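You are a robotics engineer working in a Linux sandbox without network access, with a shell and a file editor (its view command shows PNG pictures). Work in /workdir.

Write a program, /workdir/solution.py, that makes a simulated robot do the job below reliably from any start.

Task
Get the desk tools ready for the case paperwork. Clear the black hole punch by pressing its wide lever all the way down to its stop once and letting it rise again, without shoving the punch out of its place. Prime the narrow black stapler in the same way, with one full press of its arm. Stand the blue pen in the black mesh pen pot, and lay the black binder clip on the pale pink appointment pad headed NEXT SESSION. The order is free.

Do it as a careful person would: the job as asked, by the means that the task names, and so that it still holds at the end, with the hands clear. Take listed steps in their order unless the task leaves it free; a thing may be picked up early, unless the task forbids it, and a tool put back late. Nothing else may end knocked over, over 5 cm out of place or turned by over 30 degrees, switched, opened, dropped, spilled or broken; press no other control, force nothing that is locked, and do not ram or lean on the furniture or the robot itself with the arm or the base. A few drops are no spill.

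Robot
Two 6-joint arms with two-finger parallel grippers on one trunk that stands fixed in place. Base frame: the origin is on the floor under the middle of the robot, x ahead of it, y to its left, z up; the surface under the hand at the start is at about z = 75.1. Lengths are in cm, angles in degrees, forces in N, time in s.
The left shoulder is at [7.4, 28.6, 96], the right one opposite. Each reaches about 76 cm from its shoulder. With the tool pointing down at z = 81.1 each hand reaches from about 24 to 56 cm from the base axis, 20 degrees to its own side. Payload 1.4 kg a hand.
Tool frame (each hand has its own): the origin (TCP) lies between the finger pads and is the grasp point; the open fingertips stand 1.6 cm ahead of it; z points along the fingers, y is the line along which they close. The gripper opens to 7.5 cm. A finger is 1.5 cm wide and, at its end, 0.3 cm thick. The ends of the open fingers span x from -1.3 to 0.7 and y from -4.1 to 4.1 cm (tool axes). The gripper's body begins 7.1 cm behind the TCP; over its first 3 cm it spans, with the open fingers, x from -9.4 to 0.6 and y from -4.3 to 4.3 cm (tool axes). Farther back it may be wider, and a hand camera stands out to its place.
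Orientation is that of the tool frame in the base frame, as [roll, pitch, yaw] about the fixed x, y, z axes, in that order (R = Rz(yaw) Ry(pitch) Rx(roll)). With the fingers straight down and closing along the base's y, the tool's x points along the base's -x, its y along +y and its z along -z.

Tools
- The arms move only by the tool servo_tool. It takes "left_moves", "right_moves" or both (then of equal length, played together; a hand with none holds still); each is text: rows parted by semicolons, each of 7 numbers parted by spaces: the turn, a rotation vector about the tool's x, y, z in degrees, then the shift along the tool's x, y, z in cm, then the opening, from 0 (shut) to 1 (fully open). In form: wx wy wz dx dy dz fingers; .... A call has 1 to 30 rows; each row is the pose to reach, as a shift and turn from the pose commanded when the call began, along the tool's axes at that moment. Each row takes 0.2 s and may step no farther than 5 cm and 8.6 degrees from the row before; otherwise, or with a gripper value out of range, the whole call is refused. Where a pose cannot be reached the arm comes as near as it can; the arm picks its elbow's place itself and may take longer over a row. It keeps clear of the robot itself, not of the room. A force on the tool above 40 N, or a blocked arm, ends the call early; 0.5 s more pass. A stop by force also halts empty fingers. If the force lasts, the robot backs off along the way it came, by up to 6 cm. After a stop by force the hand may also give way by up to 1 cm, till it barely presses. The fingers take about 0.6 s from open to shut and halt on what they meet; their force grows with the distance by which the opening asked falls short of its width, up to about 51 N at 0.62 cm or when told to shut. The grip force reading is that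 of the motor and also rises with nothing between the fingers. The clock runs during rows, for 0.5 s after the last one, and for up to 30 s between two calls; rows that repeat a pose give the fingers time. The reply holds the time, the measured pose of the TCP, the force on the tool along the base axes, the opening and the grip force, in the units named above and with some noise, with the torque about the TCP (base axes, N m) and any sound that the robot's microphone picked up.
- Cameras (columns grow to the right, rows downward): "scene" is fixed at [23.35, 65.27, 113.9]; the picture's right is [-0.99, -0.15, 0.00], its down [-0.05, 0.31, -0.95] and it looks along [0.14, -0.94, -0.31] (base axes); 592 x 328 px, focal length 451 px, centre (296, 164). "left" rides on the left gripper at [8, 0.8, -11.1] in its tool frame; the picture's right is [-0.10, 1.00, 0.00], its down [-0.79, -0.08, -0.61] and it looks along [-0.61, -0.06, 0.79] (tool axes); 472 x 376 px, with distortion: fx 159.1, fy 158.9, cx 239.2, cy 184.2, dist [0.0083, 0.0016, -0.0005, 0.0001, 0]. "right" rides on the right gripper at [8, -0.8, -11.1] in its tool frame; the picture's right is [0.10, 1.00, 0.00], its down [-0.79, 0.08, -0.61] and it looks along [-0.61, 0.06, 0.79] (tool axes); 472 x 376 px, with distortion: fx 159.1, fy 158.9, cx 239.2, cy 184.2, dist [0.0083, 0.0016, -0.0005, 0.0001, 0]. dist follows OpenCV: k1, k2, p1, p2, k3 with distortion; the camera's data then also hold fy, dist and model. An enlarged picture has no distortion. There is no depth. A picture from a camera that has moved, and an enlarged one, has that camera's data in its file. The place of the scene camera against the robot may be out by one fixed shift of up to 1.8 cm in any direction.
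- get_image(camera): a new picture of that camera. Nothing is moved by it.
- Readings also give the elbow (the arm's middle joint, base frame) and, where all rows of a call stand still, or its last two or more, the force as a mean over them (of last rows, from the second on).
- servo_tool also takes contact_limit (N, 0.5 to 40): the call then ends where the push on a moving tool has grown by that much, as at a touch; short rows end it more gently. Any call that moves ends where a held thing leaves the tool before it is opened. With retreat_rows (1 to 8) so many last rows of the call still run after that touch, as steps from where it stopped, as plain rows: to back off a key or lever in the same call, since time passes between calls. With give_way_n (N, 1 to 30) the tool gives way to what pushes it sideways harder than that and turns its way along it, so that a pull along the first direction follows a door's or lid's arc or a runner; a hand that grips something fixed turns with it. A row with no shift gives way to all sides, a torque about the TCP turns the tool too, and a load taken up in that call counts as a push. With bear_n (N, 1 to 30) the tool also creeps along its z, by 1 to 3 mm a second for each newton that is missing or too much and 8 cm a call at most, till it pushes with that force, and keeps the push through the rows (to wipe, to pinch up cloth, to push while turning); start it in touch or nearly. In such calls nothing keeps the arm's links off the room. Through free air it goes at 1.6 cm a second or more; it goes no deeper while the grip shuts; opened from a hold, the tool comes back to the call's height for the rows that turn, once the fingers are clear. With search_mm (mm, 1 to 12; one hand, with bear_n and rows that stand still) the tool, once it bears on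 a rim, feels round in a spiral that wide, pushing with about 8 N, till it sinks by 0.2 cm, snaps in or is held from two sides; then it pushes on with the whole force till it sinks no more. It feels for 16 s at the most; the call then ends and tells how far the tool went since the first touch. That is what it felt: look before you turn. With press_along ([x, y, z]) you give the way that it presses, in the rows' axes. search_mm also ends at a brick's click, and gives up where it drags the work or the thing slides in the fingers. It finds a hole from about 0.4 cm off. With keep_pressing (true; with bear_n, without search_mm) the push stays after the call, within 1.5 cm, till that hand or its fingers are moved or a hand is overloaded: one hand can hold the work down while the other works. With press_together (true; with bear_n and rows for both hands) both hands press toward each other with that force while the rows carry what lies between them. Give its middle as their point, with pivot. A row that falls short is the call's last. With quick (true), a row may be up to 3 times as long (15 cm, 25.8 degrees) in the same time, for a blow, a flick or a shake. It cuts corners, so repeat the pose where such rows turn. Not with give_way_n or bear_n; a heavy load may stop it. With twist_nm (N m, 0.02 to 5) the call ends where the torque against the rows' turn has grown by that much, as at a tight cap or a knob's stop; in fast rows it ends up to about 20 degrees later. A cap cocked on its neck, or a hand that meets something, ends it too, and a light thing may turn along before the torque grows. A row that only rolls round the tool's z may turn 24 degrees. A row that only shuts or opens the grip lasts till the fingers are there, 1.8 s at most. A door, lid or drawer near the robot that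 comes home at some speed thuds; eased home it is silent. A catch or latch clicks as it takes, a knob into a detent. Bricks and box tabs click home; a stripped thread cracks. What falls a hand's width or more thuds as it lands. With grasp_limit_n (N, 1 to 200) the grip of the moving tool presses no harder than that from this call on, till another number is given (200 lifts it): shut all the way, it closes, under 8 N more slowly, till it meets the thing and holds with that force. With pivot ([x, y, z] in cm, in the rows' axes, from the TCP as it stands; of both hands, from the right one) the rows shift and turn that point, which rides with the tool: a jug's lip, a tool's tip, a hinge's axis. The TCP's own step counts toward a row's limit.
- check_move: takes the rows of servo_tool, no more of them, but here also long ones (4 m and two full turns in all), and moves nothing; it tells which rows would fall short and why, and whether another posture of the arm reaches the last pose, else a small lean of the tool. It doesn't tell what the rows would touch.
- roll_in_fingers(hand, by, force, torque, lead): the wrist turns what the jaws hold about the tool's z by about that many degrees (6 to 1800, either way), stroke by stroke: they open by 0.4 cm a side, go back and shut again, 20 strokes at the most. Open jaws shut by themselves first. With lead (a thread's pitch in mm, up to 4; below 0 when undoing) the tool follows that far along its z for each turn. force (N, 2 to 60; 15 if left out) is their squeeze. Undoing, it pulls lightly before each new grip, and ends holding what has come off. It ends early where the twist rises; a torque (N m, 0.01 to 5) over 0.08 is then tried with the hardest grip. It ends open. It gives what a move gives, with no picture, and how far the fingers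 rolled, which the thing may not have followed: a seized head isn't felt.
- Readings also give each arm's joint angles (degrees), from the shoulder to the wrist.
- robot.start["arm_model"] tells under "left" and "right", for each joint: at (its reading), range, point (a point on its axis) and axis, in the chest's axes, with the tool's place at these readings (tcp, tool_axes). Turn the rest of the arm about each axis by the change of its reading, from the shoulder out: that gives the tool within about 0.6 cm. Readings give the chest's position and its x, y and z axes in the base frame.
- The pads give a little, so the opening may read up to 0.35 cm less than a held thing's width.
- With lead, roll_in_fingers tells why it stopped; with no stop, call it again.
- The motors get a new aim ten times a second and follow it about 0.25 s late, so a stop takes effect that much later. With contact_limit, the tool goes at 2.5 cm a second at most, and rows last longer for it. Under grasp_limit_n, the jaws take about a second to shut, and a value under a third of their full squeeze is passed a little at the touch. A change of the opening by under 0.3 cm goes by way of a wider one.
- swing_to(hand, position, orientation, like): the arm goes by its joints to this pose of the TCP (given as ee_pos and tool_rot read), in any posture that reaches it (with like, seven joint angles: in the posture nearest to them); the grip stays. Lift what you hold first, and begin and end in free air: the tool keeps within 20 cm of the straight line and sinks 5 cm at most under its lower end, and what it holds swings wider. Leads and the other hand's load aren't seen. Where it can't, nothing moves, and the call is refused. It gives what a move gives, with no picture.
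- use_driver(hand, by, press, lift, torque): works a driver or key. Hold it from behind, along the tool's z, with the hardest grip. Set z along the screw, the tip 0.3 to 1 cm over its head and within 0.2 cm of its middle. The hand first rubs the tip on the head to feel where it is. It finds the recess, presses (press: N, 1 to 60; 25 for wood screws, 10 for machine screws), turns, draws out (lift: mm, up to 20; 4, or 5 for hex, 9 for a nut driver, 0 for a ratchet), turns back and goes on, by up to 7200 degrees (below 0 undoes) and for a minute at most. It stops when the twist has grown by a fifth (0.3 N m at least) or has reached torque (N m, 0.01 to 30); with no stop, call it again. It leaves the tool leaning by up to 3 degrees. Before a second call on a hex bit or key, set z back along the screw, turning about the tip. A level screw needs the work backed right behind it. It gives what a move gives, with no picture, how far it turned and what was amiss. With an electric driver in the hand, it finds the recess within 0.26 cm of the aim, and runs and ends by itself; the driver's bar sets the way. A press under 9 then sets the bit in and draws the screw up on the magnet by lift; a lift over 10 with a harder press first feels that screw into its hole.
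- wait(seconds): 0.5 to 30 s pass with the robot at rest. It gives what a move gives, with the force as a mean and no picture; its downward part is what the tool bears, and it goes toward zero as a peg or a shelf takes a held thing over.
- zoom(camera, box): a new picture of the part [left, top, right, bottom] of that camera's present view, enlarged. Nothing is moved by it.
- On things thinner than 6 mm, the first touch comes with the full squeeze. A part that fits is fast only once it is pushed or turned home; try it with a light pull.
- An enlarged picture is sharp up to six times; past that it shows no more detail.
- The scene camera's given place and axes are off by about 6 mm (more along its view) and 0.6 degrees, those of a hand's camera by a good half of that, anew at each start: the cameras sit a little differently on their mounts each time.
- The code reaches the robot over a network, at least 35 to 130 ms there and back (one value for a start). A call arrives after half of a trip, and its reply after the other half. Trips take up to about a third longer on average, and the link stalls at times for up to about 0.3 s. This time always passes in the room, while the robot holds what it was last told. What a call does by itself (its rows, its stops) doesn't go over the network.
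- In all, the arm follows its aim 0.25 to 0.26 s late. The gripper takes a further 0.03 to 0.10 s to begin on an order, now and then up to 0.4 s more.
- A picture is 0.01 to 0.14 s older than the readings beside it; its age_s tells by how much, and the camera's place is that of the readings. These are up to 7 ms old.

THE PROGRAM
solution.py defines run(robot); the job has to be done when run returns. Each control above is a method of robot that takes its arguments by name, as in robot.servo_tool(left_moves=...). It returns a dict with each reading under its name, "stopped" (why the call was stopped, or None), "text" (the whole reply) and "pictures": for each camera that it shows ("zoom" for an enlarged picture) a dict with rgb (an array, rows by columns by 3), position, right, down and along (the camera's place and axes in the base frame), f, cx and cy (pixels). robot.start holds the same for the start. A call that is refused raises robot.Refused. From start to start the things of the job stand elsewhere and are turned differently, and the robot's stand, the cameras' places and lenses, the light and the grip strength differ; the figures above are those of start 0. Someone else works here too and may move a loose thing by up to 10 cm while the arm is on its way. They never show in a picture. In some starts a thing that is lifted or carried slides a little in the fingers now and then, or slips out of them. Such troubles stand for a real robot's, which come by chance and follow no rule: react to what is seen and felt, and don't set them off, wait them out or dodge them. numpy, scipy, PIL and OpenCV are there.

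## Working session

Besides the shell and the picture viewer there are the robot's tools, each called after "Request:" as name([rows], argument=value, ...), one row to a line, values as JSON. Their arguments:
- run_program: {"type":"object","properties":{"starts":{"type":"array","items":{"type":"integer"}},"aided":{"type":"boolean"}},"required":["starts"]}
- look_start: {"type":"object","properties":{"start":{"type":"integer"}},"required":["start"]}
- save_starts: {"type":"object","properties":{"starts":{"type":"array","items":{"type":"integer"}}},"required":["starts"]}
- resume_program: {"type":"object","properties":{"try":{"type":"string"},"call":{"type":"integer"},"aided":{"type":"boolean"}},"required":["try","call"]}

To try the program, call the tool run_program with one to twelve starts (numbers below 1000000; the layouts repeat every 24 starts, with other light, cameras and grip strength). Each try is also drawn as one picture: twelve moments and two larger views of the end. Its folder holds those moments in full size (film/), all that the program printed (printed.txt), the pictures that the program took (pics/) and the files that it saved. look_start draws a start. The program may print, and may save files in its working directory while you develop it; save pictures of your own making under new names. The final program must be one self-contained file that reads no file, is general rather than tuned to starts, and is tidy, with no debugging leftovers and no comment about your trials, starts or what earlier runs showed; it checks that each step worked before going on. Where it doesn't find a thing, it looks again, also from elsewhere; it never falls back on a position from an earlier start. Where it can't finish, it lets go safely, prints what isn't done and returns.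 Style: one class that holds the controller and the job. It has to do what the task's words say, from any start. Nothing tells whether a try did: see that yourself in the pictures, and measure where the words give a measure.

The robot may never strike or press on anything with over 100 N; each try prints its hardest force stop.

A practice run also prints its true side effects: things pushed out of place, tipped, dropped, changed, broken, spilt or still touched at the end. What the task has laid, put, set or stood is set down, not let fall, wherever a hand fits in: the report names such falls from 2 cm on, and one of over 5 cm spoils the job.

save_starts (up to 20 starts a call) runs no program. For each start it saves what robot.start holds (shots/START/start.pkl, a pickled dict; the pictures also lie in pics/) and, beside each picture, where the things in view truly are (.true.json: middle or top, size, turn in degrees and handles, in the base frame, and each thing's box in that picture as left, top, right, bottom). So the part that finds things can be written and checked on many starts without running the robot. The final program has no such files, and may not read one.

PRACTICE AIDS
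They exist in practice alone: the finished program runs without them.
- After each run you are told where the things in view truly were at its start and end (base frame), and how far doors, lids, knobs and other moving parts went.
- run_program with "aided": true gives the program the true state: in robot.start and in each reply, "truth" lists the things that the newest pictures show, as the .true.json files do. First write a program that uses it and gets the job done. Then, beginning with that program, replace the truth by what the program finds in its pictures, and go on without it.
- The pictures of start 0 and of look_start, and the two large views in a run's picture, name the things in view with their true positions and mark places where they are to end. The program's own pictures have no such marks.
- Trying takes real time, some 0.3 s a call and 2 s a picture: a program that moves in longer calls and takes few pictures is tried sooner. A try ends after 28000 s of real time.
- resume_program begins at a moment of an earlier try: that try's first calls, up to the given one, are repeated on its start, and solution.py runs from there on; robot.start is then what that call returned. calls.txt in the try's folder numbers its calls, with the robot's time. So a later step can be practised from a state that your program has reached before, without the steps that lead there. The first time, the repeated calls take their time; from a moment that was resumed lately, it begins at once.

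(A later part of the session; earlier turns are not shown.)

Request:
run_program(starts=[72], aided=true)

```text
start 72: the program ran to its end; ended at 25 s after 125 calls; force stops 0; side effects: none; picture: runs/014_start72/film.png
truly, at the start (base frame, cm): hole punch lever middle [38.4, -10.3, 80.9], turned to -0.0 degrees (shut 0.0, open 16.0); stapler arm middle [25.5, -19.8, 79.2], turned to -0.0 degrees (shut 0.0, open 9.0); pen middle [48.2, 6.7, 75.6], turned -143.0 degrees; pen pot top [55.6, -0.1, 75.5], turned 147.0 degrees; binder clip middle [18.8, -7.5, 75.9], turned 132.0 degrees; appointment pad middle [53.5, -21.8, 75.5], turned -147.0 degrees; stapler middle [25.6, -19.7, 76.7], turned -135.0 degrees; hole punch middle [39.2, -11.0, 77.0], turned -135.0 degrees; green tapping pad middle [30.4, -37.5, 79.4], slid to -0.0 (shut 0.0, open 0.6); yellow tapping pad middle [25.5, -42.4, 79.4], slid to -0.0 (shut 0.0, open 0.6); counter pointer middle [33.5, -43.9, 78.9], turned to 0.0 degrees (shut 0.0, open 243.0); tap counter middle [28.3, -45.3, 76.9], turned -135.0 degrees; red tapping pad middle [20.5, -47.4, 79.4], slid to -0.0 (shut 0.0, open 0.6); ink pad middle [57.0, -34.0, 75.7], turned -135.0 degrees; zero button middle [26.5, -51.0, 79.3], slid to -0.0 (shut 0.0, open 0.6); pen pot middle [55.6, -0.1, 80.0], turned 147.0 degrees
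truly, at the end (base frame, cm): hole punch lever middle [38.4, -10.3, 80.9], turned to -0.0 degrees (shut 0.0, open 16.0); stapler arm middle [25.5, -19.8, 79.2], turned to -0.0 degrees (shut 0.0, open 9.0); pen middle [48.2, 6.7, 75.6], turned -143.0 degrees; pen pot top [55.6, -0.1, 75.5], turned 147.0 degrees; binder clip middle [18.8, -7.5, 75.9], turned 132.0 degrees; appointment pad middle [53.5, -21.8, 75.5], turned -147.0 degrees; yellow tapping pad middle [25.5, -42.4, 79.4], slid to -0.0 (shut 0.0, open 0.6); green tapping pad middle [30.4, -37.5, 79.4], slid to -0.0 (shut 0.0, open 0.6); counter pointer middle [33.5, -43.9, 78.9], turned to 0.0 degrees (shut 0.0, open 243.0); red tapping pad middle [20.5, -47.4, 79.4], slid to -0.0 (shut 0.0, open 0.6); zero button middle [26.5, -51.0, 79.3], slid to -0.0 (shut 0.0, open 0.6); tap counter middle [28.3, -45.3, 76.9], turned -135.0 degrees; dial middle [13.8, -55.5, 79.9], turned to 0.0 degrees (shut 0.0, open 355.0); kitchen timer middle [13.8, -55.5, 76.8], turned -135.0 degrees; stapler middle [25.6, -19.7, 76.7], turned -135.0 degrees; metronome catch middle [43.7, -57.0, 77.9], slid to 2.8 (shut 0.0, open 2.8)
truly, parts that move: hole punch lever turns from 0 (shut) to 16 (open) degrees: -0 at the start, -0 to -0 on the way, -0 at the end; stapler arm turns from 0 (shut) to 9 (open) degrees: -0 at the start, -0 to -0 on the way, -0 at the end; green tapping pad slides from 0 (shut) to 6 (open) mm: -0 at the start, -0 to -0 on the way, -0 at the end; yellow tapping pad slides from 0 (shut) to 6 (open) mm: -0 at the start, -0 to -0 on the way, -0 at the end; counter pointer turns from 0 (shut) to 243 (open) degrees: 0 at the start, 0 to 0 on the way, 0 at the end; red tapping pad slides from 0 (shut)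 to 6 (open) mm: -0 at the start, -0 to -0 on the way, -0 at the end; zero button slides from 0 (shut) to 6 (open) mm: -0 at the start, -0 to -0 on the way, -0 at the end; metronome weight slides from -30 (shut) to 28 (open) mm: -0 at the start, -0 to -0 on the way, -0 at the end
(None, 'every row is in reach')
```

```bash
cd /workdir && ls && ls src dev runs && wc -l src/*.py && cat dev/build.sh dev/sol_dev.py
```

```text
dev
pics
runs
shots
solution.py
src
start0
view
dev:
__pycache__
build.sh
calib.pkl
calib.py
devrun.py
errfit.py
exp1.py
job.py
kin.py
models.py
mont.py
ov.py
plans.sh
rows0.pkl
rows12.pkl
sol_dev.py
summ.py
t1.py
t10.py
t11.py
t2.py
t20.py
t21.py
t22.py
t23.py
t24.py
t25.py
t3.py
t4.py
t5.py
t6.py
t7.py
t8.py
t9.py
vis.py

runs:
003_start0
004_start1
004_start14
004_start18
004_start4
004_start6
005_start0
005_start14
006_start5
007_start0
007_start3
008_start0
009_start2
010_start2
011_start1
012_start48
012_start50
012_start53
012_start57
013_start72
013_start74
013_start76
013_start80
013_start82
013_start83
013_start85
013_start87
014_start72

src:
a_head.py
b_core.py
c_vision.py
d_motion.py
e_job.py
f_steps.py
  227 src/a_head.py
  168 src/b_core.py
  376 src/c_vision.py
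  209 src/d_motion.py
  233 src/e_job.py
  254 src/f_steps.py
 1467 total
#!/bin/bash
cd /workdir/src && cat [a-z]_*.py > ../dev/job.py
import sys; sys.path.insert(0,'/workdir/dev')
import devrun
def run(robot): devrun.run(robot, lambda J: J.work())
```

```bash
cd /workdir && cat src/a_head.py src/b_core.py
```

```text
"""Press the hole punch and the stapler, lay the binder clip on the pad, stand the pen in its pot.

Things are found by fitting the outlines of simple solids to the pictures. Every fit feeds one
Kalman filter, which holds the places of the things together with the errors of the arms and the
cameras, so the hands are steered by where they truly are. Lengths are in cm, angles in degrees,
and a pose is a 4 x 4 matrix.
"""
from itertools import chain, islice, product
from types import SimpleNamespace

import cv2
import numpy as np
from scipy.spatial.transform import Rotation

DESK = 75.1
WORK_AREA = np.array([[12.0, -44.0], [82.0, 40.0]])
CELL = 0.5
SIDE = {"left": 1, "right": -1}
OTHER = {"left": "right", "right": "left"}
FULL_GAP = 7.5
TIP = 1.6

# The links of an arm, for its inverse kinematics, and the ranges of its six joints.
ARM_BASE = np.array([6.0, 30.0, 96.0])
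SHOULDER_OUT, UPPER_ARM, FOREARM, ELBOW_BEND, WRIST_LINK = 2.0, 26.4, 25.23, 13.77, 7.4
WRIST_IN_TOOL = np.array([-4.3, 0.0, -16.67])
JOINT_RANGE = np.array([[-148, -88, ELBOW_BEND + 8, -88, 2, -118], [173, 118, 175, 88, 178, 118]])
BEAM = np.array([[-16.0, -42.0, 78.0], [15.5, 42.0, 85.0]])


def first(items):
    return items[0]


def turn(vector):
    """Rotation matrix of a rotation vector."""
    return cv2.Rodrigues(np.radians(np.asarray(vector, float)))[0]


def turn_vector(matrix):
    return Rotation.from_matrix(matrix[:3, :3]).as_rotvec(degrees=True)


def pose(position=(0, 0, 0), rotation=(0, 0, 0)):
    """Pose from a position and a rotation matrix or vector."""
    result = np.eye(4)
    result[:3, :3] = rotation if np.ndim(rotation) == 2 else turn(rotation)
    result[:3, 3] = position
    return result


def nudge(change):
    return pose(change[:3], change[3:])


def apply(frame, points):
    return np.asarray(points) @ frame[:3, :3].T + frame[:3, 3]


def raised(frame, height):
    return pose((0, 0, height)) @ frame


def lying(x, y, yaw, level=DESK):
    return pose((x, y, level), (0, 0, yaw))


def flattened(frame, level=DESK):
    return lying(frame[0, 3], frame[1, 3], bearing(frame[:3, 0]), level)


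def bearing(vector):
    return np.degrees(np.arctan2(vector[1], vector[0]))


def tool_pose(point, heading, pitch, held_at=(0, 0, 0)):
    """Fingers down with the camera behind them, leaning by pitch toward the heading, and the
    point held_at of the tool frame at the given point."""
    axes = turn((0, 0, heading)) @ turn((0, -pitch, 0)) @ np.diag([-1.0, 1.0, -1.0])
    return pose(np.asarray(point) - axes @ held_at, axes)


def gap_between(first, second):
    """Distance and angle between two poses."""
    step = np.linalg.inv(first) @ second
    return np.linalg.norm(step[:3, 3]), np.linalg.norm(turn_vector(step))


def straight(start, goal, step=1.0):
    """Poses along the straight way from start to goal, at most step cm and 3 * step degrees apart."""
    shift, spin = goal[:3, 3] - start[:3, 3], turn_vector(np.linalg.inv(start) @ goal)
    count = max(1, int(np.ceil(max(np.linalg.norm(shift), np.linalg.norm(spin) / 3) / step)))
    return [pose(start[:3, 3] + part * shift, start[:3, :3] @ turn(part * spin))
            for part in np.arange(1, count + 1) / count]


def slab(back, front, half_width, bottom, top, radius=0.0):
    """Corners of a box with rounded upright edges."""
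    angles = np.radians([0, 45, 90] if radius else [0])
    return np.array([(x + way * radius * np.cos(a), side * (half_width - radius + radius * np.sin(a)), z)
                     for x, way in ((back + radius, -1), (front - radius, 1))
                     for side, a, z in product((1, -1), angles, (bottom, top))])


def mirrored(*corners):
    """Corners of a solid that is symmetric about its x-z plane."""
    return np.array([(x, side * y, z) for x, y, z in corners for side in (1, -1)], float)


def drum(radius, bottom, top):
    angles = np.linspace(0, 2 * np.pi, 28, endpoint=False)
    return np.array([(radius * np.cos(a), radius * np.sin(a), z) for a in angles for z in (bottom, top)])


def rod(*sections):
    """Corners of a lying round rod from its (x, radius) sections."""
    angles = np.linspace(0, 2 * np.pi, 12, endpoint=False)
    return np.array([(x, r * np.cos(a), PEN_RADIUS + r * np.sin(a)) for x, r in sections for a in angles])


def leaning_pen(foot, rim, end):
    """Pose of a pen with one end at a point of the pot's floor, passing a point of its rim."""
    foot, rim = np.r_[foot, POT_FLOOR], np.r_[rim, POT_HEIGHT]
    up = (rim - foot) / np.linalg.norm(rim - foot)
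    axes = turn((0, 0, bearing(up))) @ turn((0, -np.degrees(np.arcsin(up[2])), 0)) @ turn((0, 0, 180 * end))
    return pose(foot + PEN_HALF * up, axes) @ pose((0, 0, -PEN_RADIUS))


def circle(radius, count):
    return [radius * turn((0, 0, angle))[:2, 0] for angle in np.arange(0, 360, 360 / count)]


def sample(image, pixels):
    """Values of an image at an array of pixel places with two leading axes; zero outside it."""
    pixels = pixels.astype(np.float32)
    return cv2.remap(image, pixels[..., 0], pixels[..., 1], cv2.INTER_LINEAR)


# Each thing stands on z = 0 of its own frame, with x toward its front. It is drawn in layers of
# convex solids: (channel, solids), where the channel tells how the layer differs from the desk.
PEN_RADIUS, PEN_HALF, BARREL = 0.5, 7.1, (-6.15, 1.85)
POT_RADIUS, POT_HEIGHT, POT_FLOOR = 4.0, 9.85, 0.4
PAD_HEIGHT = 0.9
LEVER = [(-3.35, 5.15, 3.65), (-0.75, 5.1, 5.9), (2.75, 5.1, 7.05), (4.75, 4.85, 7.4)]
SHAPES = {
    "punch": [("dark", [slab(-5.25, 5.25, 5.75, 0.25, 1.4, 0.95), slab(-4.3, -0.6, 5.1, 1.0, 3.6, 0.4)]
               + [mirrored(a, b, np.add(a, (0.15, 0, -0.55)), np.add(b, (0.15, 0, -0.55)))
                  for a, b in zip(LEVER, LEVER[1:])])],
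    "stapler": [("dark", [slab(-7.5, 7.5, 1.9, 0.2, 0.6, 1.1), slab(-7.05, -4.5, 1.3, 0.6, 3.2, 0.2),
                          mirrored((-7.15, 1.35, 3.0), (-6.9, 1.1, 4.05), (-6.35, 1.75, 3.2), (-4.0, 1.25, 4.85),
                                   (0, 1.35, 5.55), (0, 1.9, 4.35), (4.0, 1.3, 5.85), (6.0, 1.7, 4.95),
                                   (6.7, 0.8, 5.4), (6.75, 0.7, 4.35), (6.6, 0.95, 3.15), (-4.5, 1.1, 2.4))])],
    "pot": [("dark", [drum(POT_RADIUS, 0, POT_HEIGHT)]), ("dark", [drum(POT_RADIUS, 0, 0.8)])],
    "pad": [("pale", [slab(-6.35, 6.35, 4.35, 0.3, PAD_HEIGHT)])],
    "pen": [("dark", [np.vstack([rod((-7.05, 0.22), (-6.0, 0.48), (5.3, 0.5), (7.0, 0.1)),
                                 mirrored((-7.05, 0.2, 0), (-6.0, 0.45, 0), (5.3, 0.45, 0), (7.0, 0.08, 0))])]),
            ("blue", [rod((BARREL[0], 0.45), (BARREL[1], 0.45))])],
    "clip": [("dark", [mirrored((-0.95, 1.6, 0), (-0.95, 1.6, 1.7), (0.1, 1.6, 1.7), (0.1, 1.6, 0),
                                (1.05, 1.6, 0.35), (1.05, 1.6, 1.0))])],
}
POT_RINGS = [drum(POT_RADIUS, POT_HEIGHT - 0.6, POT_HEIGHT), drum(POT_RADIUS, 0, 0.8)]
CLIP_WIRES = [mirrored((1.5, 0.8, 0.4), (1.5, 0.8, 1.1), (4.2, 0.6, 0.4), (4.2, 0.6, 1.1))]
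FINGER = np.array([(0.65, 0, TIP), (-0.55, 0, TIP), (0.65, 0.22, TIP), (-0.55, 0.22, TIP),
                   (0.7, 0, -0.2), (-1.8, 0, -0.2), (0.7, 0.6, -0.2), (-1.8, 0.6, -0.2)])
FINGER_ROOT = np.array([(0.7, 0, -0.2), (-1.8, 0, -0.2), (0.7, 0.6, -0.2), (0.7, 0, -7.1), (0.7, 2.4, -7.1),
                        (0.7, 2.4, -5.0), (-9.4, 0, -5.5), (-9.4, 1.8, -5.5)])
GRIPPER_BODY = [slab(-9.4, 0.2, 4.6, -10.5, -6.8), slab(-7.0, -2.0, 3.5, -18.0, -10.0)]

# For the search: the grid's step, the headings to try, and a point that lies inside the thing.
SEARCH = {"punch": (1.0, np.arange(-180, 180, 12), (0, 0, 1.5)),
          "stapler": (0.8, np.arange(-180, 180, 9), (-2, 0, 4)),
          "pot": (0.8, np.zeros(1), (0, 0, 0.4)),
          "pad": (1.0, np.arange(-90, 90, 10), (0, 0, PAD_HEIGHT)),
          "pen": (0.5, np.arange(-180, 180, 6), (-1, 0, PEN_RADIUS)),
          "clip": (0.5, np.arange(-180, 180, 20), (0, 0, 0.8))}
EDGE_CONTRAST = {"dark": 0.14, "pale": 0.07, "blue": 0.14}
SHAPE_SLACK = {"punch": 0.08, "stapler": 0.08, "pot": 0.07, "pad": 0.19, "pen": 0.11, "clip": 0.11,
               "left": 0.03, "right": 0.03}
ANYWHERE_ON_DESK = np.array([5.0, 5.0, 0.0, 0.0, 0.0, 30.0])
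ARM_PLAY = np.array([0.2, 0.2, 0.2, 0.45, 0.45, 0.45])
LEAST_SUPPORT = {"punch": 0.7, "stapler": 0.7, "pot": 0.6, "pad": 0.65, "pen": 0.65, "clip": 0.7}
SURE_SUPPORT = {"punch": 0.8, "stapler": 0.8, "pot": 0.75, "pad": 0.85, "pen": 0.7, "clip": 0.8}
FIT_SPREAD = np.array([2.0, 2.0, 0.8, 2.5, 2.5, 20.0])
SURPRISE = 30.0
MOVED_RADIUS = 13.0

# Boxes around the things, and spheres (x, y, z, radius) around a finger and the rest of the hand.
EXTENT = {"punch": [(-5.25, -5.75, 0), (5.25, 5.75, 7.4)], "stapler": [(-7.5, -1.9, 0), (7.5, 1.9, 5.9)],
          "pot": [(-POT_RADIUS, -POT_RADIUS, 0), (POT_RADIUS, POT_RADIUS, POT_HEIGHT)],
          "pad": [(-6.35, -4.5, 0), (6.35, 4.5, PAD_HEIGHT)], "pen": [(-PEN_HALF, -0.6, 0), (PEN_HALF, 0.6, 1.0)],
          "clip": [(-1.1, -1.6, 0), (4.2, 1.6, 1.7)]}
EXTENT = {name: np.array(box, float) for name, box in EXTENT.items()}
BOXES = {name: box[None] for name, box in {**EXTENT, "beam": BEAM}.items()}
BOXES["punch"] = np.array([[(-5.25, -5.75, 0), (5.25, 5.75, 1.4)], [(-4.3, -5.15, 0), (-0.7, 5.15, 5.9)],
                           [(-0.7, -5.15, 0), (4.9, 5.15, 7.4)]])
FINGER_EDGES = np.array([[(0.6, 0.15, 1.5), (-0.5, 0.15, 1.5)], [(0.6, 0.5, -0.2), (-1.7, 0.5, -0.2)],
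                         [(0.6, 2.3, -5.0), (-9.3, 1.7, -5.5)], [(0.6, 2.3, -7.0), (-9.3, 1.7, -7.0)]])
FINGER_SPHERES = np.array([(*point, 0.1) for edge in [FINGER_EDGES[0], *np.linspace(*FINGER_EDGES[1:3], 5), FINGER_EDGES[3]]
                           for point in np.linspace(*edge, 2 + int(np.ptp(edge[:, 0]) / 2))])
HAND_SPHERES = np.array([(x, y, -8.5, 1.4) for x in np.linspace(-8.1, -0.7, 5) for y in (-3, -1, 1, 3)]
                        + [(2.5, 0, -12.0, 1.2), (5.0, 0, -12.0, 1.2), (8.3, 0.5, -11.7, 1.8), (8.3, -0.5, -11.7, 1.8),
                           (-4.3, 0, -12.5, 4.0), (-4.3, 0, -17.0, 5.0), (-4.3, 0, -23.0, 6.0)])
BEAM_MARGIN = 0.7
UNKNOWN_HEIGHT = 5.0
SPINE = {"pen": np.linspace((-PEN_HALF, 0, PEN_RADIUS), (PEN_HALF, 0, PEN_RADIUS), 9),
         "clip": mirrored((-0.5, 1.0, 0.5), (0.5, 1.0, 0.5), (3.7, 0.3, 0.8))}
SPINE_RADIUS = 0.5
VIEW_ANGLE = 17.0

# Levers: hinge, place to press and full turn. Loose things: where they go, their width in the
# grip, the opening with which to take them, the height of the fingertips over the desk and
# how far the hand may go on to make sure of that.
LEVERS = {"stapler": (np.array([-5.85, 0, 2.4]), np.array([4.0, 0, 5.8]), 9.0),
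          "punch": (np.array([-2.9, 0, 3.4]), np.array([3.5, 0, 7.15]), 16.0)}
LOOSE = {"clip": SimpleNamespace(home="pad", width=3.2, opening=4.8, height=0.3, further=0.1,
                                 leans=(0, -6, 6, -12, 12)),
         "pen": SimpleNamespace(home="pot", width=1.0, opening=2.8, height=0.0, further=0.5,
                                leans=(0, -9, 9, -18, 18, -27, 27))}
HOVER = 8.0
GRIP_FORCE = 25.0
MOST_PRESS = 32.0
AWKWARD = 5.0
LOOKOUTS = [(44, 4), (44, -14), (28, -4), (58, -20), (58, 12), (42, 22), (28, -22)]
PENS_IN_POT = np.array([leaning_pen(foot, rim, end) for foot in circle(3.3, 16) + circle(1.7, 8) + [(0, 0)]
                        for rim in circle(3.2, 24) for end in (0, 1)])
JOBS = {"stapler": "priming the stapler", "punch": "clearing the hole punch",
        "clip": "laying the binder clip on the pad", "pen": "standing the pen in the pot"}


class DeskJob:
    """Controller of the two arms and the cameras, and the job done with them."""

    def __init__(self, robot):
        self.robot = robot
        self.reading = robot.start
        self.model = robot.start["arm_model"]
        self.read_pose = {}
        self.take_reading(robot.start)
        self.mount = {hand: np.linalg.inv(self.read_pose[hand]) @ self.camera_reading(robot.start["pictures"][hand])
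                      for hand in SIDE}
        self.opening = {hand: 1.0 for hand in SIDE}
        self.things = {name: SimpleNamespace(anchor=None, hand=None, lying=True, last_place=None, direct=False,
                                             planned_grip=None, taken_at=None)
                       for name in SHAPES}
        self.final_grasps = {name: list(self.grasps(name, True)) for name in LOOSE}
        self.pressed = set()
        self.aim, self.failed = None, []
        self.desk_tint = {}
        cells = np.stack(np.meshgrid(*[np.arange(a, b, CELL) for a, b in WORK_AREA.T], indexing="ij"), -1)
        self.cells = np.dstack([cells, np.full(cells.shape[:2], DESK)])
        self.bare = np.zeros(cells.shape[:2])

        spreads = {("mount", "scene"): [1.3] * 3 + [0.7] * 3}
        for hand in SIDE:
            spreads["arm", hand] = [0.8, 1.0, 1.2, 1.5, 2.0, 2.0] + [0.7] * 3
            spreads["play", hand] = ARM_PLAY
            spreads["mount", hand] = [0.3] * 3 + [0.35] * 3
        spreads.update({name: ANYWHERE_ON_DESK for name in SHAPES})
        ends = np.cumsum([len(spread) for spread in spreads.values()])
        self.slot = {key: np.arange(end - len(spread), end) for (key, spread), end in zip(spreads.items(), ends)}
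        self.state = np.zeros(ends[-1])
        self.cover = np.diag(np.concatenate(list(spreads.values())) ** 2)

    # ---------------------------------------------------------------- arms

    def take_reading(self, reply):
        self.reading = reply
        for hand in SIDE:
            axes = Rotation.from_euler("xyz", reply[f"{hand}_tool_rot"], degrees=True).as_matrix()
            self.read_pose[hand] = pose(reply[f"{hand}_ee_pos"], axes)

    def joints(self, hand):
        return np.delete(self.reading[f"{hand}_joint angles"], 2)

    def gap(self, hand):
        return self.reading[f"{hand}_finger_gap"]

    def forward(self, hand, joints):
        """Pose of the tool at these joint angles, and its change per degree of each joint."""
        model = self.model[hand]
        chain, hinges = pose((0, 0, ARM_BASE[2])), []
        for angle, index in zip(joints, (0, 1, 3, 4, 5, 6)):
            point, axis = np.array(model["point"][index]), np.array(model["axis"][index])
            hinges.append((apply(chain, point), chain[:3, :3] @ axis))
            spin = turn(axis * (angle - model["at"][index]))
            chain = chain @ pose(point - spin @ point, spin)
        tool = chain @ pose(model["tcp"], np.transpose(model["tool_axes"]))
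        points, axes = map(np.array, zip(*hinges))
        return tool, np.hstack([np.radians(np.cross(axes, tool[:3, 3] - points)), axes]).T

    @staticmethod
    def inverse(hand, tool):
        """Joint angles for a pose of the tool, and how far they stay from the joints' ends."""
        side = SIDE[hand]
        wrist = apply(tool, WRIST_IN_TOOL) - ARM_BASE * (1, side, 1)
        out = np.array([wrist[0], wrist[1], 0]) / np.hypot(wrist[0], wrist[1])
        across = np.array([-out[1], out[0], 0])
        fingers = tool[:3, 2]
        link = fingers - across * (fingers @ across)
        link /= np.linalg.norm(link)
        hinge = wrist - WRIST_LINK * link
        far, high = hinge @ out - SHOULDER_OUT, hinge[2]
        cosine = (far ** 2 + high ** 2 - UPPER_ARM ** 2 - FOREARM ** 2) / (2 * UPPER_ARM * FOREARM)
        bend = np.arccos(np.clip(cosine, -1, 1))
        shoulder = bearing((high, far)) - bearing((UPPER_ARM + FOREARM * np.cos(bend), FOREARM * np.sin(bend)))
        elbow = np.degrees(bend) + ELBOW_BEND
        pitch = (bearing((link[2], link @ out)) - shoulder - elbow + 180) % 360 - 180
        unrolled = link[2] * out - (link @ out) * np.array([0, 0, 1])
        joints = np.array([-side * bearing(out), shoulder, elbow, pitch,
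                           90 + side * np.degrees(np.arcsin(fingers @ across)),
                           side * bearing((unrolled @ tool[:3, 0], unrolled @ tool[:3, 1]))])
        return joints, min((joints - JOINT_RANGE[0]).min(), (JOINT_RANGE[1] - joints).min())

    def arm_error(self, hand, jacobian, state):
        """Shift and turn from where the tool is read to where it truly is."""
        offsets = state[self.slot["arm", hand]]
        return jacobian @ offsets[:6] + np.r_[offsets[6:], 0, 0, 0] + state[self.slot["play", hand]]

    def tool(self, hand, state=None, jacobian=None):
        """True pose of a tool."""
        if jacobian is None:
            jacobian = self.forward(hand, self.joints(hand))[1]
        error = self.arm_error(hand, jacobian, self.state if state is None else state)
        read = self.read_pose[hand]
        return pose(read[:3, 3] + error[:3], turn(error[3:]) @ read[:3, :3])

    def as_read(self, hand, tool):
        """What the readings show when the tool truly has this pose."""
        error = self.arm_error(hand, self.forward(hand, self.inverse(hand, tool)[0])[1], self.state)
        return pose(tool[:3, 3] - error[:3], turn(-error[3:]) @ tool[:3, :3])

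    # ---------------------------------------------------------------- the filter

    def frame(self, name, state=None, tools=None):
        """Pose of a thing, on the desk or in a hand; the name of a hand stands for its fingers."""
        state = self.state if state is None else state
        hand = name if name in SIDE else self.things[name].hand
        tool = hand and (tools[hand] if tools else self.tool(hand, state))
        if name in SIDE:
            return tool
        change, anchor = nudge(state[self.slot[name]]), self.things[name].anchor
        return tool @ change @ anchor if hand else anchor @ change

    def put(self, name, frame, hand=None, spread=ANYWHERE_ON_DESK):
        """Forget where a thing was and take it to be about here."""
        thing, slot = self.things[name], self.slot[name]
        thing.hand, thing.lying = hand, hand is None and frame[2, 2] > 0.999
        thing.anchor = np.linalg.inv(self.tool(hand)) @ frame if hand else frame
        self.state[slot] = 0
        self.cover[slot, :] = self.cover[:, slot] = 0
        self.cover[slot, slot] = np.square(spread)

    def loosen_play(self, hand, distance):
        """The play in the joints is drawn anew as the arm moves."""
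        slot, kept = self.slot["play", hand], np.exp(-distance / 25)
        self.state[slot] *= kept
        self.cover[slot, :] *= kept
        self.cover[:, slot] *= kept
        self.cover[slot, slot] += (1 - kept ** 2) * ARM_PLAY ** 2

    def placed(self, view, state, names):
        """Poses of the camera and of the named things for a state of the filter."""
        tools = {hand: self.tool(hand, state, view.jacobian[hand]) for hand in SIDE}
        carrier = tools[view.camera] @ self.mount[view.camera] if view.camera in SIDE else view.read_pose
        return (carrier @ nudge(state[self.slot["mount", view.camera]]),
                {name: self.frame(name, state, tools) for name in names})

    def solve(self, view, edges, state):
        """Best state for the edges of some things, its covariance, and how unlikely it is."""
        hands = {view.camera} | {self.things[name].hand for name in edges if name not in SIDE}
        keys = [(kind, hand) for hand in hands & set(SIDE) for kind in ("arm", "play")]
        keys += [("mount", view.camera)] + [name for name in edges if name not in SIDE]
        free = np.concatenate([self.slot[key] for key in keys])
        free = free[self.cover[free, free] > 0]

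        def misses(trial):
            camera, frames = self.placed(view, trial, edges)
            return np.concatenate([((self.project(view, camera, apply(frames[name], edge.points)) - edge.pixels)
                                    * edge.normals).sum(1) for name, edge in edges.items()])

        slack = np.concatenate([edge.slack for edge in edges.values()])
        share = np.concatenate([np.full(len(edge.slack), min(1, 15 / len(edge.slack))) for edge in edges.values()])
        miss, unit = misses(state), np.eye(len(state))
        slope = np.zeros((len(miss), len(state)))
        for index in free:
            slope[:, index] = (misses(state + 0.01 * unit[index]) - miss) / 0.01
        miss, left = miss + slope @ (self.state - state), miss
        for softness in (4, 2, 1, 1):
            weight = share / (slack ** 2 + (left / softness) ** 2)
            cover = np.linalg.solve(unit + self.cover @ (slope.T * weight) @ slope, self.cover)
            pull = -slope.T @ (weight * miss)
            change = cover @ pull
            left = miss + slope @ change
        surprise = change @ (pull - slope.T @ (weight * (slope @ change)))
        return self.state + change, (cover + cover.T) / 2, surprise if np.median(abs(left) / slack) < 2 else np.inf
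```

```bash
cd /workdir && cat src/c_vision.py
```

```text
    # ---------------------------------------------------------------- pictures

    @staticmethod
    def camera_reading(picture):
        axes = np.array([picture["right"], picture["down"], picture["along"]], float).T
        return pose(picture["position"], Rotation.from_matrix(axes).as_matrix())

    @staticmethod
    def project(view, camera, points):
        local = (points - camera[:3, 3]) @ camera[:3, :3]
        flat = local[..., :2] / np.maximum(local[..., 2:], 0.5)
        square = np.minimum((flat ** 2).sum(-1, keepdims=True), 6)
        return flat * (1 + view.lens[0] * square + view.lens[1] * square ** 2) * view.focal + view.centre

    def optics(self, camera, picture):
        return SimpleNamespace(
            camera=camera, read_pose=self.camera_reading(picture), size=np.array(picture["rgb"].shape[1::-1]),
            focal=np.array([picture["f"], picture.get("fy", picture["f"])]), lens=picture.get("dist", (0, 0)),
            centre=np.array([picture["cx"], picture["cy"]]) - 0.5,
            jacobian={hand: self.forward(hand, self.joints(hand))[1] for hand in SIDE})

    def silhouette(self, view, camera, frame, solids, grow=0):
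        mask = np.zeros(view.size[::-1], np.uint8)
        for solid in solids:
            corners = apply(frame, solid)
            if ((corners - camera[:3, 3]) @ camera[:3, 2]).max() > 1:
                pixels = np.clip(self.project(view, camera, corners), -5000, 5000)
                cv2.fillConvexPoly(mask, cv2.convexHull(pixels.round().astype(np.int32)), 1)
        return cv2.dilate(mask, np.ones((2 * grow + 1,) * 2, np.uint8)) > 0

    def fingers(self, hand, *solids):
        return [(solid + (0, self.gap(hand) / 2, 0)) * (1, side, 1) for solid in solids for side in (1, -1)]

    def layers(self, name):
        if name in SIDE:
            return [("dark", self.fingers(name, FINGER))]
        if name == "pot":
            return [("dark", POT_RINGS)]
        return SHAPES[name][-1:] if self.things[name].hand else SHAPES[name]

    def develop(self, camera, picture):
        """A picture with its optics, its channels and the part that no gripper hides."""
        view = self.optics(camera, picture)
        if camera in SIDE:
            self.read_pose[camera] = view.read_pose @ np.linalg.inv(self.mount[camera])
        eye, tools = self.placed(view, self.state, SIDE)
        view.open = np.ones(view.size[::-1], bool)
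        for hand, tool in tools.items():
            grow = int(view.focal[0] * (0.03 if hand == camera else 0.04))
            view.open &= ~self.silhouette(view, eye, tool, self.fingers(hand, FINGER, FINGER_ROOT) + GRIPPER_BODY, grow)
        view.colour = cv2.GaussianBlur(picture["rgb"].astype(np.float32), (0, 0), 0.8) + 6
        view.grey = view.colour[..., :2].mean(2)
        smooth = cv2.GaussianBlur(view.colour, (0, 0), 1.0)
        tint = smooth[..., ::2] / smooth[..., :2].mean(2, keepdims=True)
        spots = self.project(view, eye, self.cells)
        seen = sample(view.open.astype(np.float32), spots) > 0.99
        if camera not in self.desk_tint:
            tints, greys = sample(tint, spots)[seen], sample(view.grey, spots)[seen]
            tints = tints[greys > 0.8 * np.median(greys)]
            self.desk_tint[camera] = np.median(tints[tints[:, 1] < np.percentile(tints[:, 1], 60)], axis=0)
        view.tint = tint - self.desk_tint[camera]
        wood = view.open & (abs(view.tint) < (0.06, 0.09)).all(2)
        view.level = np.percentile(view.grey[wood], 70) if wood.any() else view.grey.mean()
        view.wood = cv2.morphologyEx((wood & (view.grey > 0.4 * view.level)).astype(np.uint8), cv2.MORPH_OPEN,
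                                     np.ones((3, 3), np.uint8))
        bluer = view.colour[..., 2] - float(self.desk_tint[camera][1]) * view.grey
        view.channel = {"dark": -view.grey, "pale": bluer,
                        "blue": view.colour[..., 2] - float(self.desk_tint[camera][1] + 0.2) * view.grey}
        return view

    def outline(self, view, camera, frame, solids, spacing):
        """Points along the joint outline of some solids, in their own frame, and its normals."""
        hulls = []
        for solid in solids:
            pixels = self.project(view, camera, apply(frame, solid)).astype(np.float32)
            order = cv2.convexHull(pixels, returnPoints=False)[:, 0]
            order = np.append(order, order[0])
            sides = np.diff(pixels[order], axis=0)
            lengths = np.hypot(*sides.T) + 1e-6
            hulls.append((solid[order], pixels[order], sides[:, ::-1] * (1, -1) / lengths[:, None], lengths))
        spacing = max(spacing, sum(hull[3].sum() for hull in hulls) / 600)
        points, normals = [], []
        for corners, pixels, outward, lengths in hulls:
            marks = np.r_[0, np.cumsum(lengths)]
            along = np.arange(spacing / 2, marks[-1], spacing)
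            side = np.searchsorted(marks, along, "right") - 1
            part = ((along - marks[side]) / lengths[side])[:, None]
            beyond = pixels[side] * (1 - part) + pixels[side + 1] * part + 1.5 * outward[side]
            outer = np.ones(len(along), bool)
            for _, other, other_outward, _ in hulls:
                outer &= (beyond @ other_outward.T - (other[:-1] * other_outward).sum(1)).max(1) > 0
            points.append((corners[side] * (1 - part) + corners[side + 1] * part)[outer])
            normals.append(outward[side][outer])
        return np.concatenate(points), np.concatenate(normals)

    def visible(self, view, name):
        """Where in a picture the outline of a thing can show: not at a gripper or another thing."""
        known = [other for other in SHAPES if other not in (name, "pad") and self.things[other].anchor is not None]
        eye, frames = self.placed(view, self.state, known + list(SIDE))
        if name in SIDE:
            roots = self.fingers(name, FINGER_ROOT)
            return (~self.silhouette(view, eye, frames[name], roots, int(view.focal[0] * 0.02))).astype(np.float32)
        mask = view.open.copy()
        if not (name and self.things[name].hand):
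            for other in known:
                mask &= ~self.silhouette(view, eye, frames[other], SHAPES[other][0][1], 1)
        return mask.astype(np.float32)

    def edges(self, view, name, camera, frame, visible, reach):
        """The edges in a picture within reach (cm) of a thing's outline, and how well they fit it."""
        depth = (frame[:3, 3] - camera[:3, 3]) @ camera[:3, 2]
        if depth < 5:
            return None
        scale = view.focal[0] / depth
        reach = np.ceil(max(2.5, reach * scale))
        offsets, width = np.arange(-reach - 1.5, reach + 1.6, 0.5), 6
        found, shown, total, supports = [], 0, 0, []
        for kind, solids in self.layers(name):
            points, normals = self.outline(view, camera, frame, solids, 2.5)
            if not len(points):
                return None
            pixels = self.project(view, camera, apply(frame, points))
            seen = sample(visible, pixels[:, None] + np.array([-2, 0, 3])[:, None] * normals[:, None]).min(1) > 0.99
            across = pixels[:, None] + offsets[:, None] * normals[:, None]
            profile, light = sample(view.channel[kind], across), sample(view.grey, across)
            rise = (profile[:, :-width] - profile[:, width:]) / np.maximum(
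                np.maximum(light[:, :-width], light[:, width:]), 0.5 * light.max(1, keepdims=True) + 1)
            inside = sample(visible, across) > 0.99
            rise *= inside[:, :-width] & inside[:, width:]
            places = offsets[width // 2:-width // 2]
            sharp = (profile[:, :-width] - profile[:, width:]) * (rise > EDGE_CONTRAST[kind])
            best = np.clip((sharp * (1 - 0.5 * (places / reach) ** 2)).argmax(1), 1, len(places) - 2)
            before, peak, after = (sharp[np.arange(len(best)), best + step] for step in (-1, 0, 1))
            shift = places[best] + 0.25 * np.clip((before - after) / np.minimum(before - 2 * peak + after, -1e-3), -1, 1)
            slack = np.hypot(0.7, scale * SHAPE_SLACK[name])
            good = seen & (peak > 0)
            found.append((points[good], normals[good], (pixels + shift[:, None] * normals)[good],
                          np.full(good.sum(), slack)))
            supports.append((good & (abs(shift) < 1.7 * slack)).sum() / max(seen.sum(), 1))
            shown, total = shown + seen.sum(), total + len(seen)
        points, normals, pixels, slack = map(np.concatenate, zip(*found))
        if len(points) < 8:
            return None
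        return SimpleNamespace(points=points, normals=normals, pixels=pixels, slack=slack, frame=frame,
                               support=min(supports), shown=shown / total)

    def refine(self, view, name, camera, frame, visible):
        """Slide and turn a lying thing until its outline sits on the edges of the picture. A little
        lift and tilt stand in for the camera's error; the pose returned lies flat again."""
        change = np.zeros(6)
        for reach in (0.8, 0.6, 0.4, 0.3):
            edge = self.edges(view, name, camera, frame @ nudge(change), visible, reach)
            if edge is None:
                return None
            miss, *moved = [((self.project(view, camera, apply(frame @ nudge(change + step), edge.points)) - edge.pixels)
                             * edge.normals).sum(1) for step in np.vstack([np.zeros(6), 0.01 * np.eye(6)])]
            slope, step = (np.transpose(moved) - miss[:, None]) / 0.01, np.zeros(6)
            for softness in (3, 1.5, 1):
                weight = min(1, 30 / len(miss)) / (edge.slack ** 2 + ((miss + slope @ step) / softness) ** 2)
                step = -np.linalg.solve((slope.T * weight) @ slope + np.diag(FIT_SPREAD ** -2),
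                                        slope.T @ (weight * miss) + change / FIT_SPREAD ** 2)
            change = np.clip(change + step, -2.5 * FIT_SPREAD, 2.5 * FIT_SPREAD)
        edge = self.edges(view, name, camera, frame @ nudge(change), visible, 0.3)
        if edge:
            ray = edge.frame[:3, 3] - camera[:3, 3]
            place = camera[:3, 3] + ray * (DESK - camera[2, 3]) / ray[2]
            if name in LOOSE and self.margin_on_pad([place]) > 0:
                place += ray * PAD_HEIGHT / ray[2]
            edge.floating, edge.frame = edge.frame, pose(place, (0, 0, bearing(edge.frame[:3, 0])))
        return edge

    def candidates(self, view, name, camera, visible, near=None, radius=None, angle=180):
        """Poses at which a picture shows something like a thing, the best first: anywhere, or
        within a radius and an angle of a pose."""
        step, headings, core = SEARCH[name]
        level, (low, high) = DESK, WORK_AREA
        if near is not None:
            level, low, high = near[2, 3], near[:2, 3] - radius, near[:2, 3] + radius
            headings = bearing(near[:3, 0]) + headings[abs(headings) <= angle]
        grid = np.array(list(product(np.arange(low[0], high[0], step), np.arange(low[1], high[1], step), [level])))
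        pixels = self.project(view, camera, grid + (0, 0, core[2]))[None]
        kind = SHAPES[name][-1][0]
        value, light = sample(view.channel[kind], pixels)[0], sample(view.grey, pixels)[0]
        likely = light < 0.8 * view.level if kind == "dark" else value > 0.1 * light
        likely &= (sample(visible, pixels)[0] > 0.99) & ((grid - camera[:3, 3]) @ camera[:3, 2] > 5)
        if near is None and view.wood.any():
            desk = cv2.fillConvexPoly(np.zeros_like(view.grey), cv2.convexHull(cv2.findNonZero(view.wood)), 1)
            likely &= sample(desk, pixels)[0] > 0
        seeds, hits = grid[likely], []
        tiles = np.floor(seeds[:, :2] / 10)
        for tile in np.unique(tiles, axis=0):
            spots = seeds[(tiles == tile).all(1)]
            middle = spots.mean(0)
            scale = view.focal[0] / ((middle - camera[:3, 3]) @ camera[:3, 2])
            for heading in headings:
                frame = pose(middle, (0, 0, heading)) @ pose((-core[0], 0, 0))
                scores = []
                for kind, solids in SHAPES[name]:
                    points, normals = self.outline(view, camera, frame, solids, max(2.0, 0.9 * step * scale))
                    pixels = self.project(view, camera, apply(frame, points) + (spots - middle)[:, None])
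                    inner, outer = (pixels + way * max(1.5, 0.7 * step * scale) * normals for way in (-1, 1))
                    seen = np.minimum(sample(visible, inner), sample(visible, outer))
                    rise = ((sample(view.channel[kind], inner) - sample(view.channel[kind], outer))
                            / np.maximum(sample(view.grey, inner), sample(view.grey, outer)).clip(1))
                    votes = np.clip(rise / (3 * EDGE_CONTRAST[kind]), -0.3, 1) * seen
                    scores.append(votes.sum(1) / np.maximum(seen.sum(1), 0.7 * len(points) + 1))
                scores = np.mean(scores, axis=0)
                hits += [(scores[index], pose(spots[index] - middle) @ frame) for index in np.argsort(-scores)[:2]]
        chosen = []
        for score, frame in sorted(hits, key=lambda hit: -hit[0])[:200]:
            close = [other for other in chosen if np.linalg.norm(other[:3, 3] - frame[:3, 3]) < 3]
            if score > 0.3 and len(close) < 3 and all(other[:3, 0] @ frame[:3, 0] < 0.8 for other in close):
                chosen.append(frame)
        return chosen[:9]

    def looks_right(self, view, name, camera, frame, visible):
        """Whether the colours within and around an outline are those of the thing."""
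        within = self.silhouette(view, camera, frame, SHAPES[name][-1][1]) & view.open
        band = max(4, int(view.focal[0] / np.linalg.norm(frame[:3, 3] - camera[:3, 3])))
        around = self.silhouette(view, camera, frame, SHAPES[name][0][1], 2 + band) & (visible > 0)
        around &= ~self.silhouette(view, camera, frame, SHAPES[name][0][1], 2)
        if not within.any() or not around.any():
            return False
        red, blue = (view.tint[within] / self.desk_tint[view.camera] + 1).T
        light = np.median(view.grey[within]) / max(np.percentile(view.grey[around], 60), 1)
        if name == "pad":
            return light > 0.8 and 1.1 < np.median(blue) < 1.48 and 0.9 < np.median(red) < 1.08
        if name == "pen":
            return np.median(blue) > 1.2 and np.percentile(view.tint[around][:, 1], 40) < 0.1
        black = light < 0.75 and np.median(blue) > 0.97 and np.percentile(blue, 85) < 1.5
        if name == "clip":
            ground = ((view.wood > 0) | (view.grey > 0.75 * view.level))[around].mean()
            return (black and (ground > 0.65 or self.margin_on_pad([frame[:3, 3]]) > -1)
                    and (band < 8 or self.wires(view, camera, frame, band) > 0.12))
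        return black

    def wires(self, view, camera, frame, scale):
        """How much of the place of the clip's handles is filled by thin lines."""
        place = self.silhouette(view, camera, frame, CLIP_WIRES)
        shown = place & view.open & ~self.silhouette(view, camera, frame, SHAPES["clip"][0][1], 2)
        ground = cv2.medianBlur(view.grey.clip(0, 255).astype(np.uint8), scale // 2 * 2 + 1)
        return ((abs(view.grey - ground) > 0.14 * ground + 3) & shown).sum() / max(shown.sum(), 0.5 * place.sum(), 1)

    def recognise(self, view, name, *region):
        """Convincing fits of a lying thing to a picture, the best first."""
        camera, visible = self.placed(view, self.state, ())[0], self.visible(view, name)
        fits = [self.refine(view, name, camera, frame, visible)
                for frame in self.candidates(view, name, camera, visible, *region)]
        fits = [fit for fit in fits if fit and fit.shown > 0.65 and fit.support > LEAST_SUPPORT[name]
                and self.looks_right(view, name, camera, fit.floating, visible)]
        return sorted(fits, key=lambda fit: -fit.support * np.sqrt(fit.shown))

    def follow(self, view, name, radius):
        """Edges of a known thing at its place or, if it is gone from there, within a radius of it."""
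        camera, frames = self.placed(view, self.state, [name])
        frame = frames[name]
        here = self.refine(view, name, camera, frame, self.visible(view, name))
        if not (here and here.shown > 0.4 and here.support > LEAST_SUPPORT[name] - 0.1
                and self.solve(view, {name: here}, self.state)[2] < SURPRISE):
            here = None
        if here and here.support > LEAST_SUPPORT[name] + 0.05:
            return here
        for fit in self.recognise(view, name, frame, radius, 90)[:1]:
            if self.solve(view, {name: fit}, self.state)[2] < SURPRISE:
                return fit
            if radius >= MOVED_RADIUS and (not here or fit.support > here.support + 0.1):
                self.put(name, fit.frame)
                return fit
        return here

    def absorb(self, view, edges, support=0.5):
        """Update the filter with the edges found in a picture; returns the names that fit."""
        state = self.state
        for reach in (0.5, 0.3):
            if edges:
                state = self.solve(view, edges, state)[0]
                camera, frames = self.placed(view, state, edges)
                edges = {name: self.edges(view, name, camera, frames[name], self.visible(view, name), reach)
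                         for name in edges}
                edges = {name: edge for name, edge in edges.items() if edge}
        edges = {name: edge for name, edge in edges.items() if edge.support > support}
        if edges:
            self.state, self.cover, _ = self.solve(view, edges, state)
        return set(edges)

    def snap(self, camera, points=None):
        """A new picture, enlarged around the given points if there are any."""
        if points is None:
            return self.develop(camera, self.robot.get_image(camera=camera)["pictures"][camera])
        whole = self.optics(camera, self.robot.start["pictures"][camera])
        pixels = self.project(whole, self.placed(whole, self.state, ())[0], points)
        low, high = np.clip([pixels.min(0), pixels.max(0)], 0, whole.size)
        half = whole.size / 2 * np.clip(((high - low) / whole.size).max(), 0.25, 1)
        middle = np.clip((low + high) / 2, half, whole.size - half)
        box = [int(edge) for edge in (*(middle - half), *(middle + half))]
        return self.develop(camera, self.robot.zoom(camera=camera, box=box)["pictures"]["zoom"])

    def bounds(self, name, margin, above=0):
        """Corners of a box around a thing."""
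        low, high = EXTENT[name] + [[-margin, -margin, 0], [margin, margin, above]]
        return apply(self.frame(name), list(product(*zip(low, high))))

    def on_desk(self):
        return [name for name, thing in self.things.items() if thing.anchor is not None and thing.lying]

    def look(self, camera, wanted=(), points=None):
        """Take a picture and learn from it. The wanted things are searched for if they are not
        where they were. Returns the names of the things seen."""
        view = self.snap(camera, points)
        fits = {name: self.follow(view, name, MOVED_RADIUS if name in wanted else 4) for name in self.on_desk()}
        seen = self.absorb(view, {name: fit for name, fit in fits.items() if fit})
        seen |= {name for name in wanted if self.things[name].anchor is None and self.discover(view, name)}
        if points is None and camera in SIDE and len(seen) > 1:
            self.map_bare_desk(view)
        return seen

    def discover(self, view, name):
        """Search a whole picture for a thing; a find counts once an enlarged picture bears it out."""
        tried = []
        for fit in self.recognise(view, name):
            if len(tried) == 3 or any(np.linalg.norm(fit.frame[:3, 3] - place) < 2 for place in tried):
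                continue
            tried.append(fit.frame[:3, 3])
            self.put(name, fit.frame)
            close = self.snap(view.camera, self.bounds(name, 3))
            for sure in self.recognise(close, name, fit.frame, 1.5)[:1]:
                if sure.support > SURE_SUPPORT[name]:
                    self.put(name, sure.frame)
                    if self.absorb(close, {name: sure}):
                        return True
            self.things[name].anchor = None
        return False

    def look_closely(self, camera, name):
        """Measure a thing anew in an enlarged picture; tells whether it is still about there."""
        self.put(name, self.frame(name), spread=(0.6, 0.6, 0, 0, 0, 6))
        return name in self.look(camera, [name], self.bounds(name, 3))

    def look_at_fingers(self, hand):
        """Find how the camera sits on its hand from where it sees the fingertips. That needs a
        light ground behind both of them."""
        tips = np.concatenate(self.fingers(hand, FINGER))
        view = self.snap(hand, apply(self.tool(hand), np.vstack([tips + (2, 1.5, 0), tips - (1, 1.5, 0)])))
        camera, frames = self.placed(view, self.state, [hand])
        edge = self.edges(view, hand, camera, frames[hand], self.visible(view, hand), 0.9)
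        return bool(edge and self.absorb(view, {hand: edge}, 0.88))

    def barrel_votes(self, view, frames):
        """For each pose of the pen, the length (cm) of blue barrel that a picture shows there,
        less the length along which it shows none."""
        camera = self.placed(view, self.state, ())[0]
        marks = np.array([(x, 0, PEN_RADIUS, 1) for x in np.linspace(*BARREL, 17)])
        points = (frames @ marks.T).transpose(0, 2, 1)[..., :3]
        pixels = self.project(view, camera, points)
        scale = view.focal[0] / np.maximum((points[:, 1:] - camera[:3, 3]) @ camera[:3, 2], 3)
        steps, middles = np.diff(pixels, axis=1), (pixels[:, 1:] + pixels[:, :-1]) / 2
        lengths = np.linalg.norm(steps, axis=2) + 1e-6
        across = steps[..., ::-1] * (1, -1) * (scale / lengths)[..., None]
        blue = cv2.GaussianBlur((view.tint[..., 1] > 0.75 * self.desk_tint[view.camera][1]).astype(np.float32),
                                (0, 0), 0.15 * np.median(scale))
        weight = lengths / scale * sample(view.open.astype(np.float32), middles)
        votes = []
        for offset in np.arange(-0.8, 0.81, 0.2):
            left, middle, right = (sample(blue, middles + (offset + side) * across) for side in (-1, 0, 1))
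            votes.append(((np.minimum(2 * (middle - np.maximum(left, right)), 1) - 0.35) * weight).sum(1))
        return np.max(votes, axis=0)

    def map_bare_desk(self, view):
        """Note where a picture shows bare wood, and where something else."""
        camera = self.placed(view, self.state, ())[0]
        spots = self.project(view, camera, self.cells)
        rays = self.cells - camera[:3, 3]
        seen = (sample(self.visible(view, None), spots) > 0.99) & (rays @ camera[:3, 2] > 5)
        weight = seen * (rays[..., 2] / np.linalg.norm(rays, axis=2)) ** 4
        self.bare += weight * np.where(sample(view.wood, spots) > 0, 1, -0.5)
```

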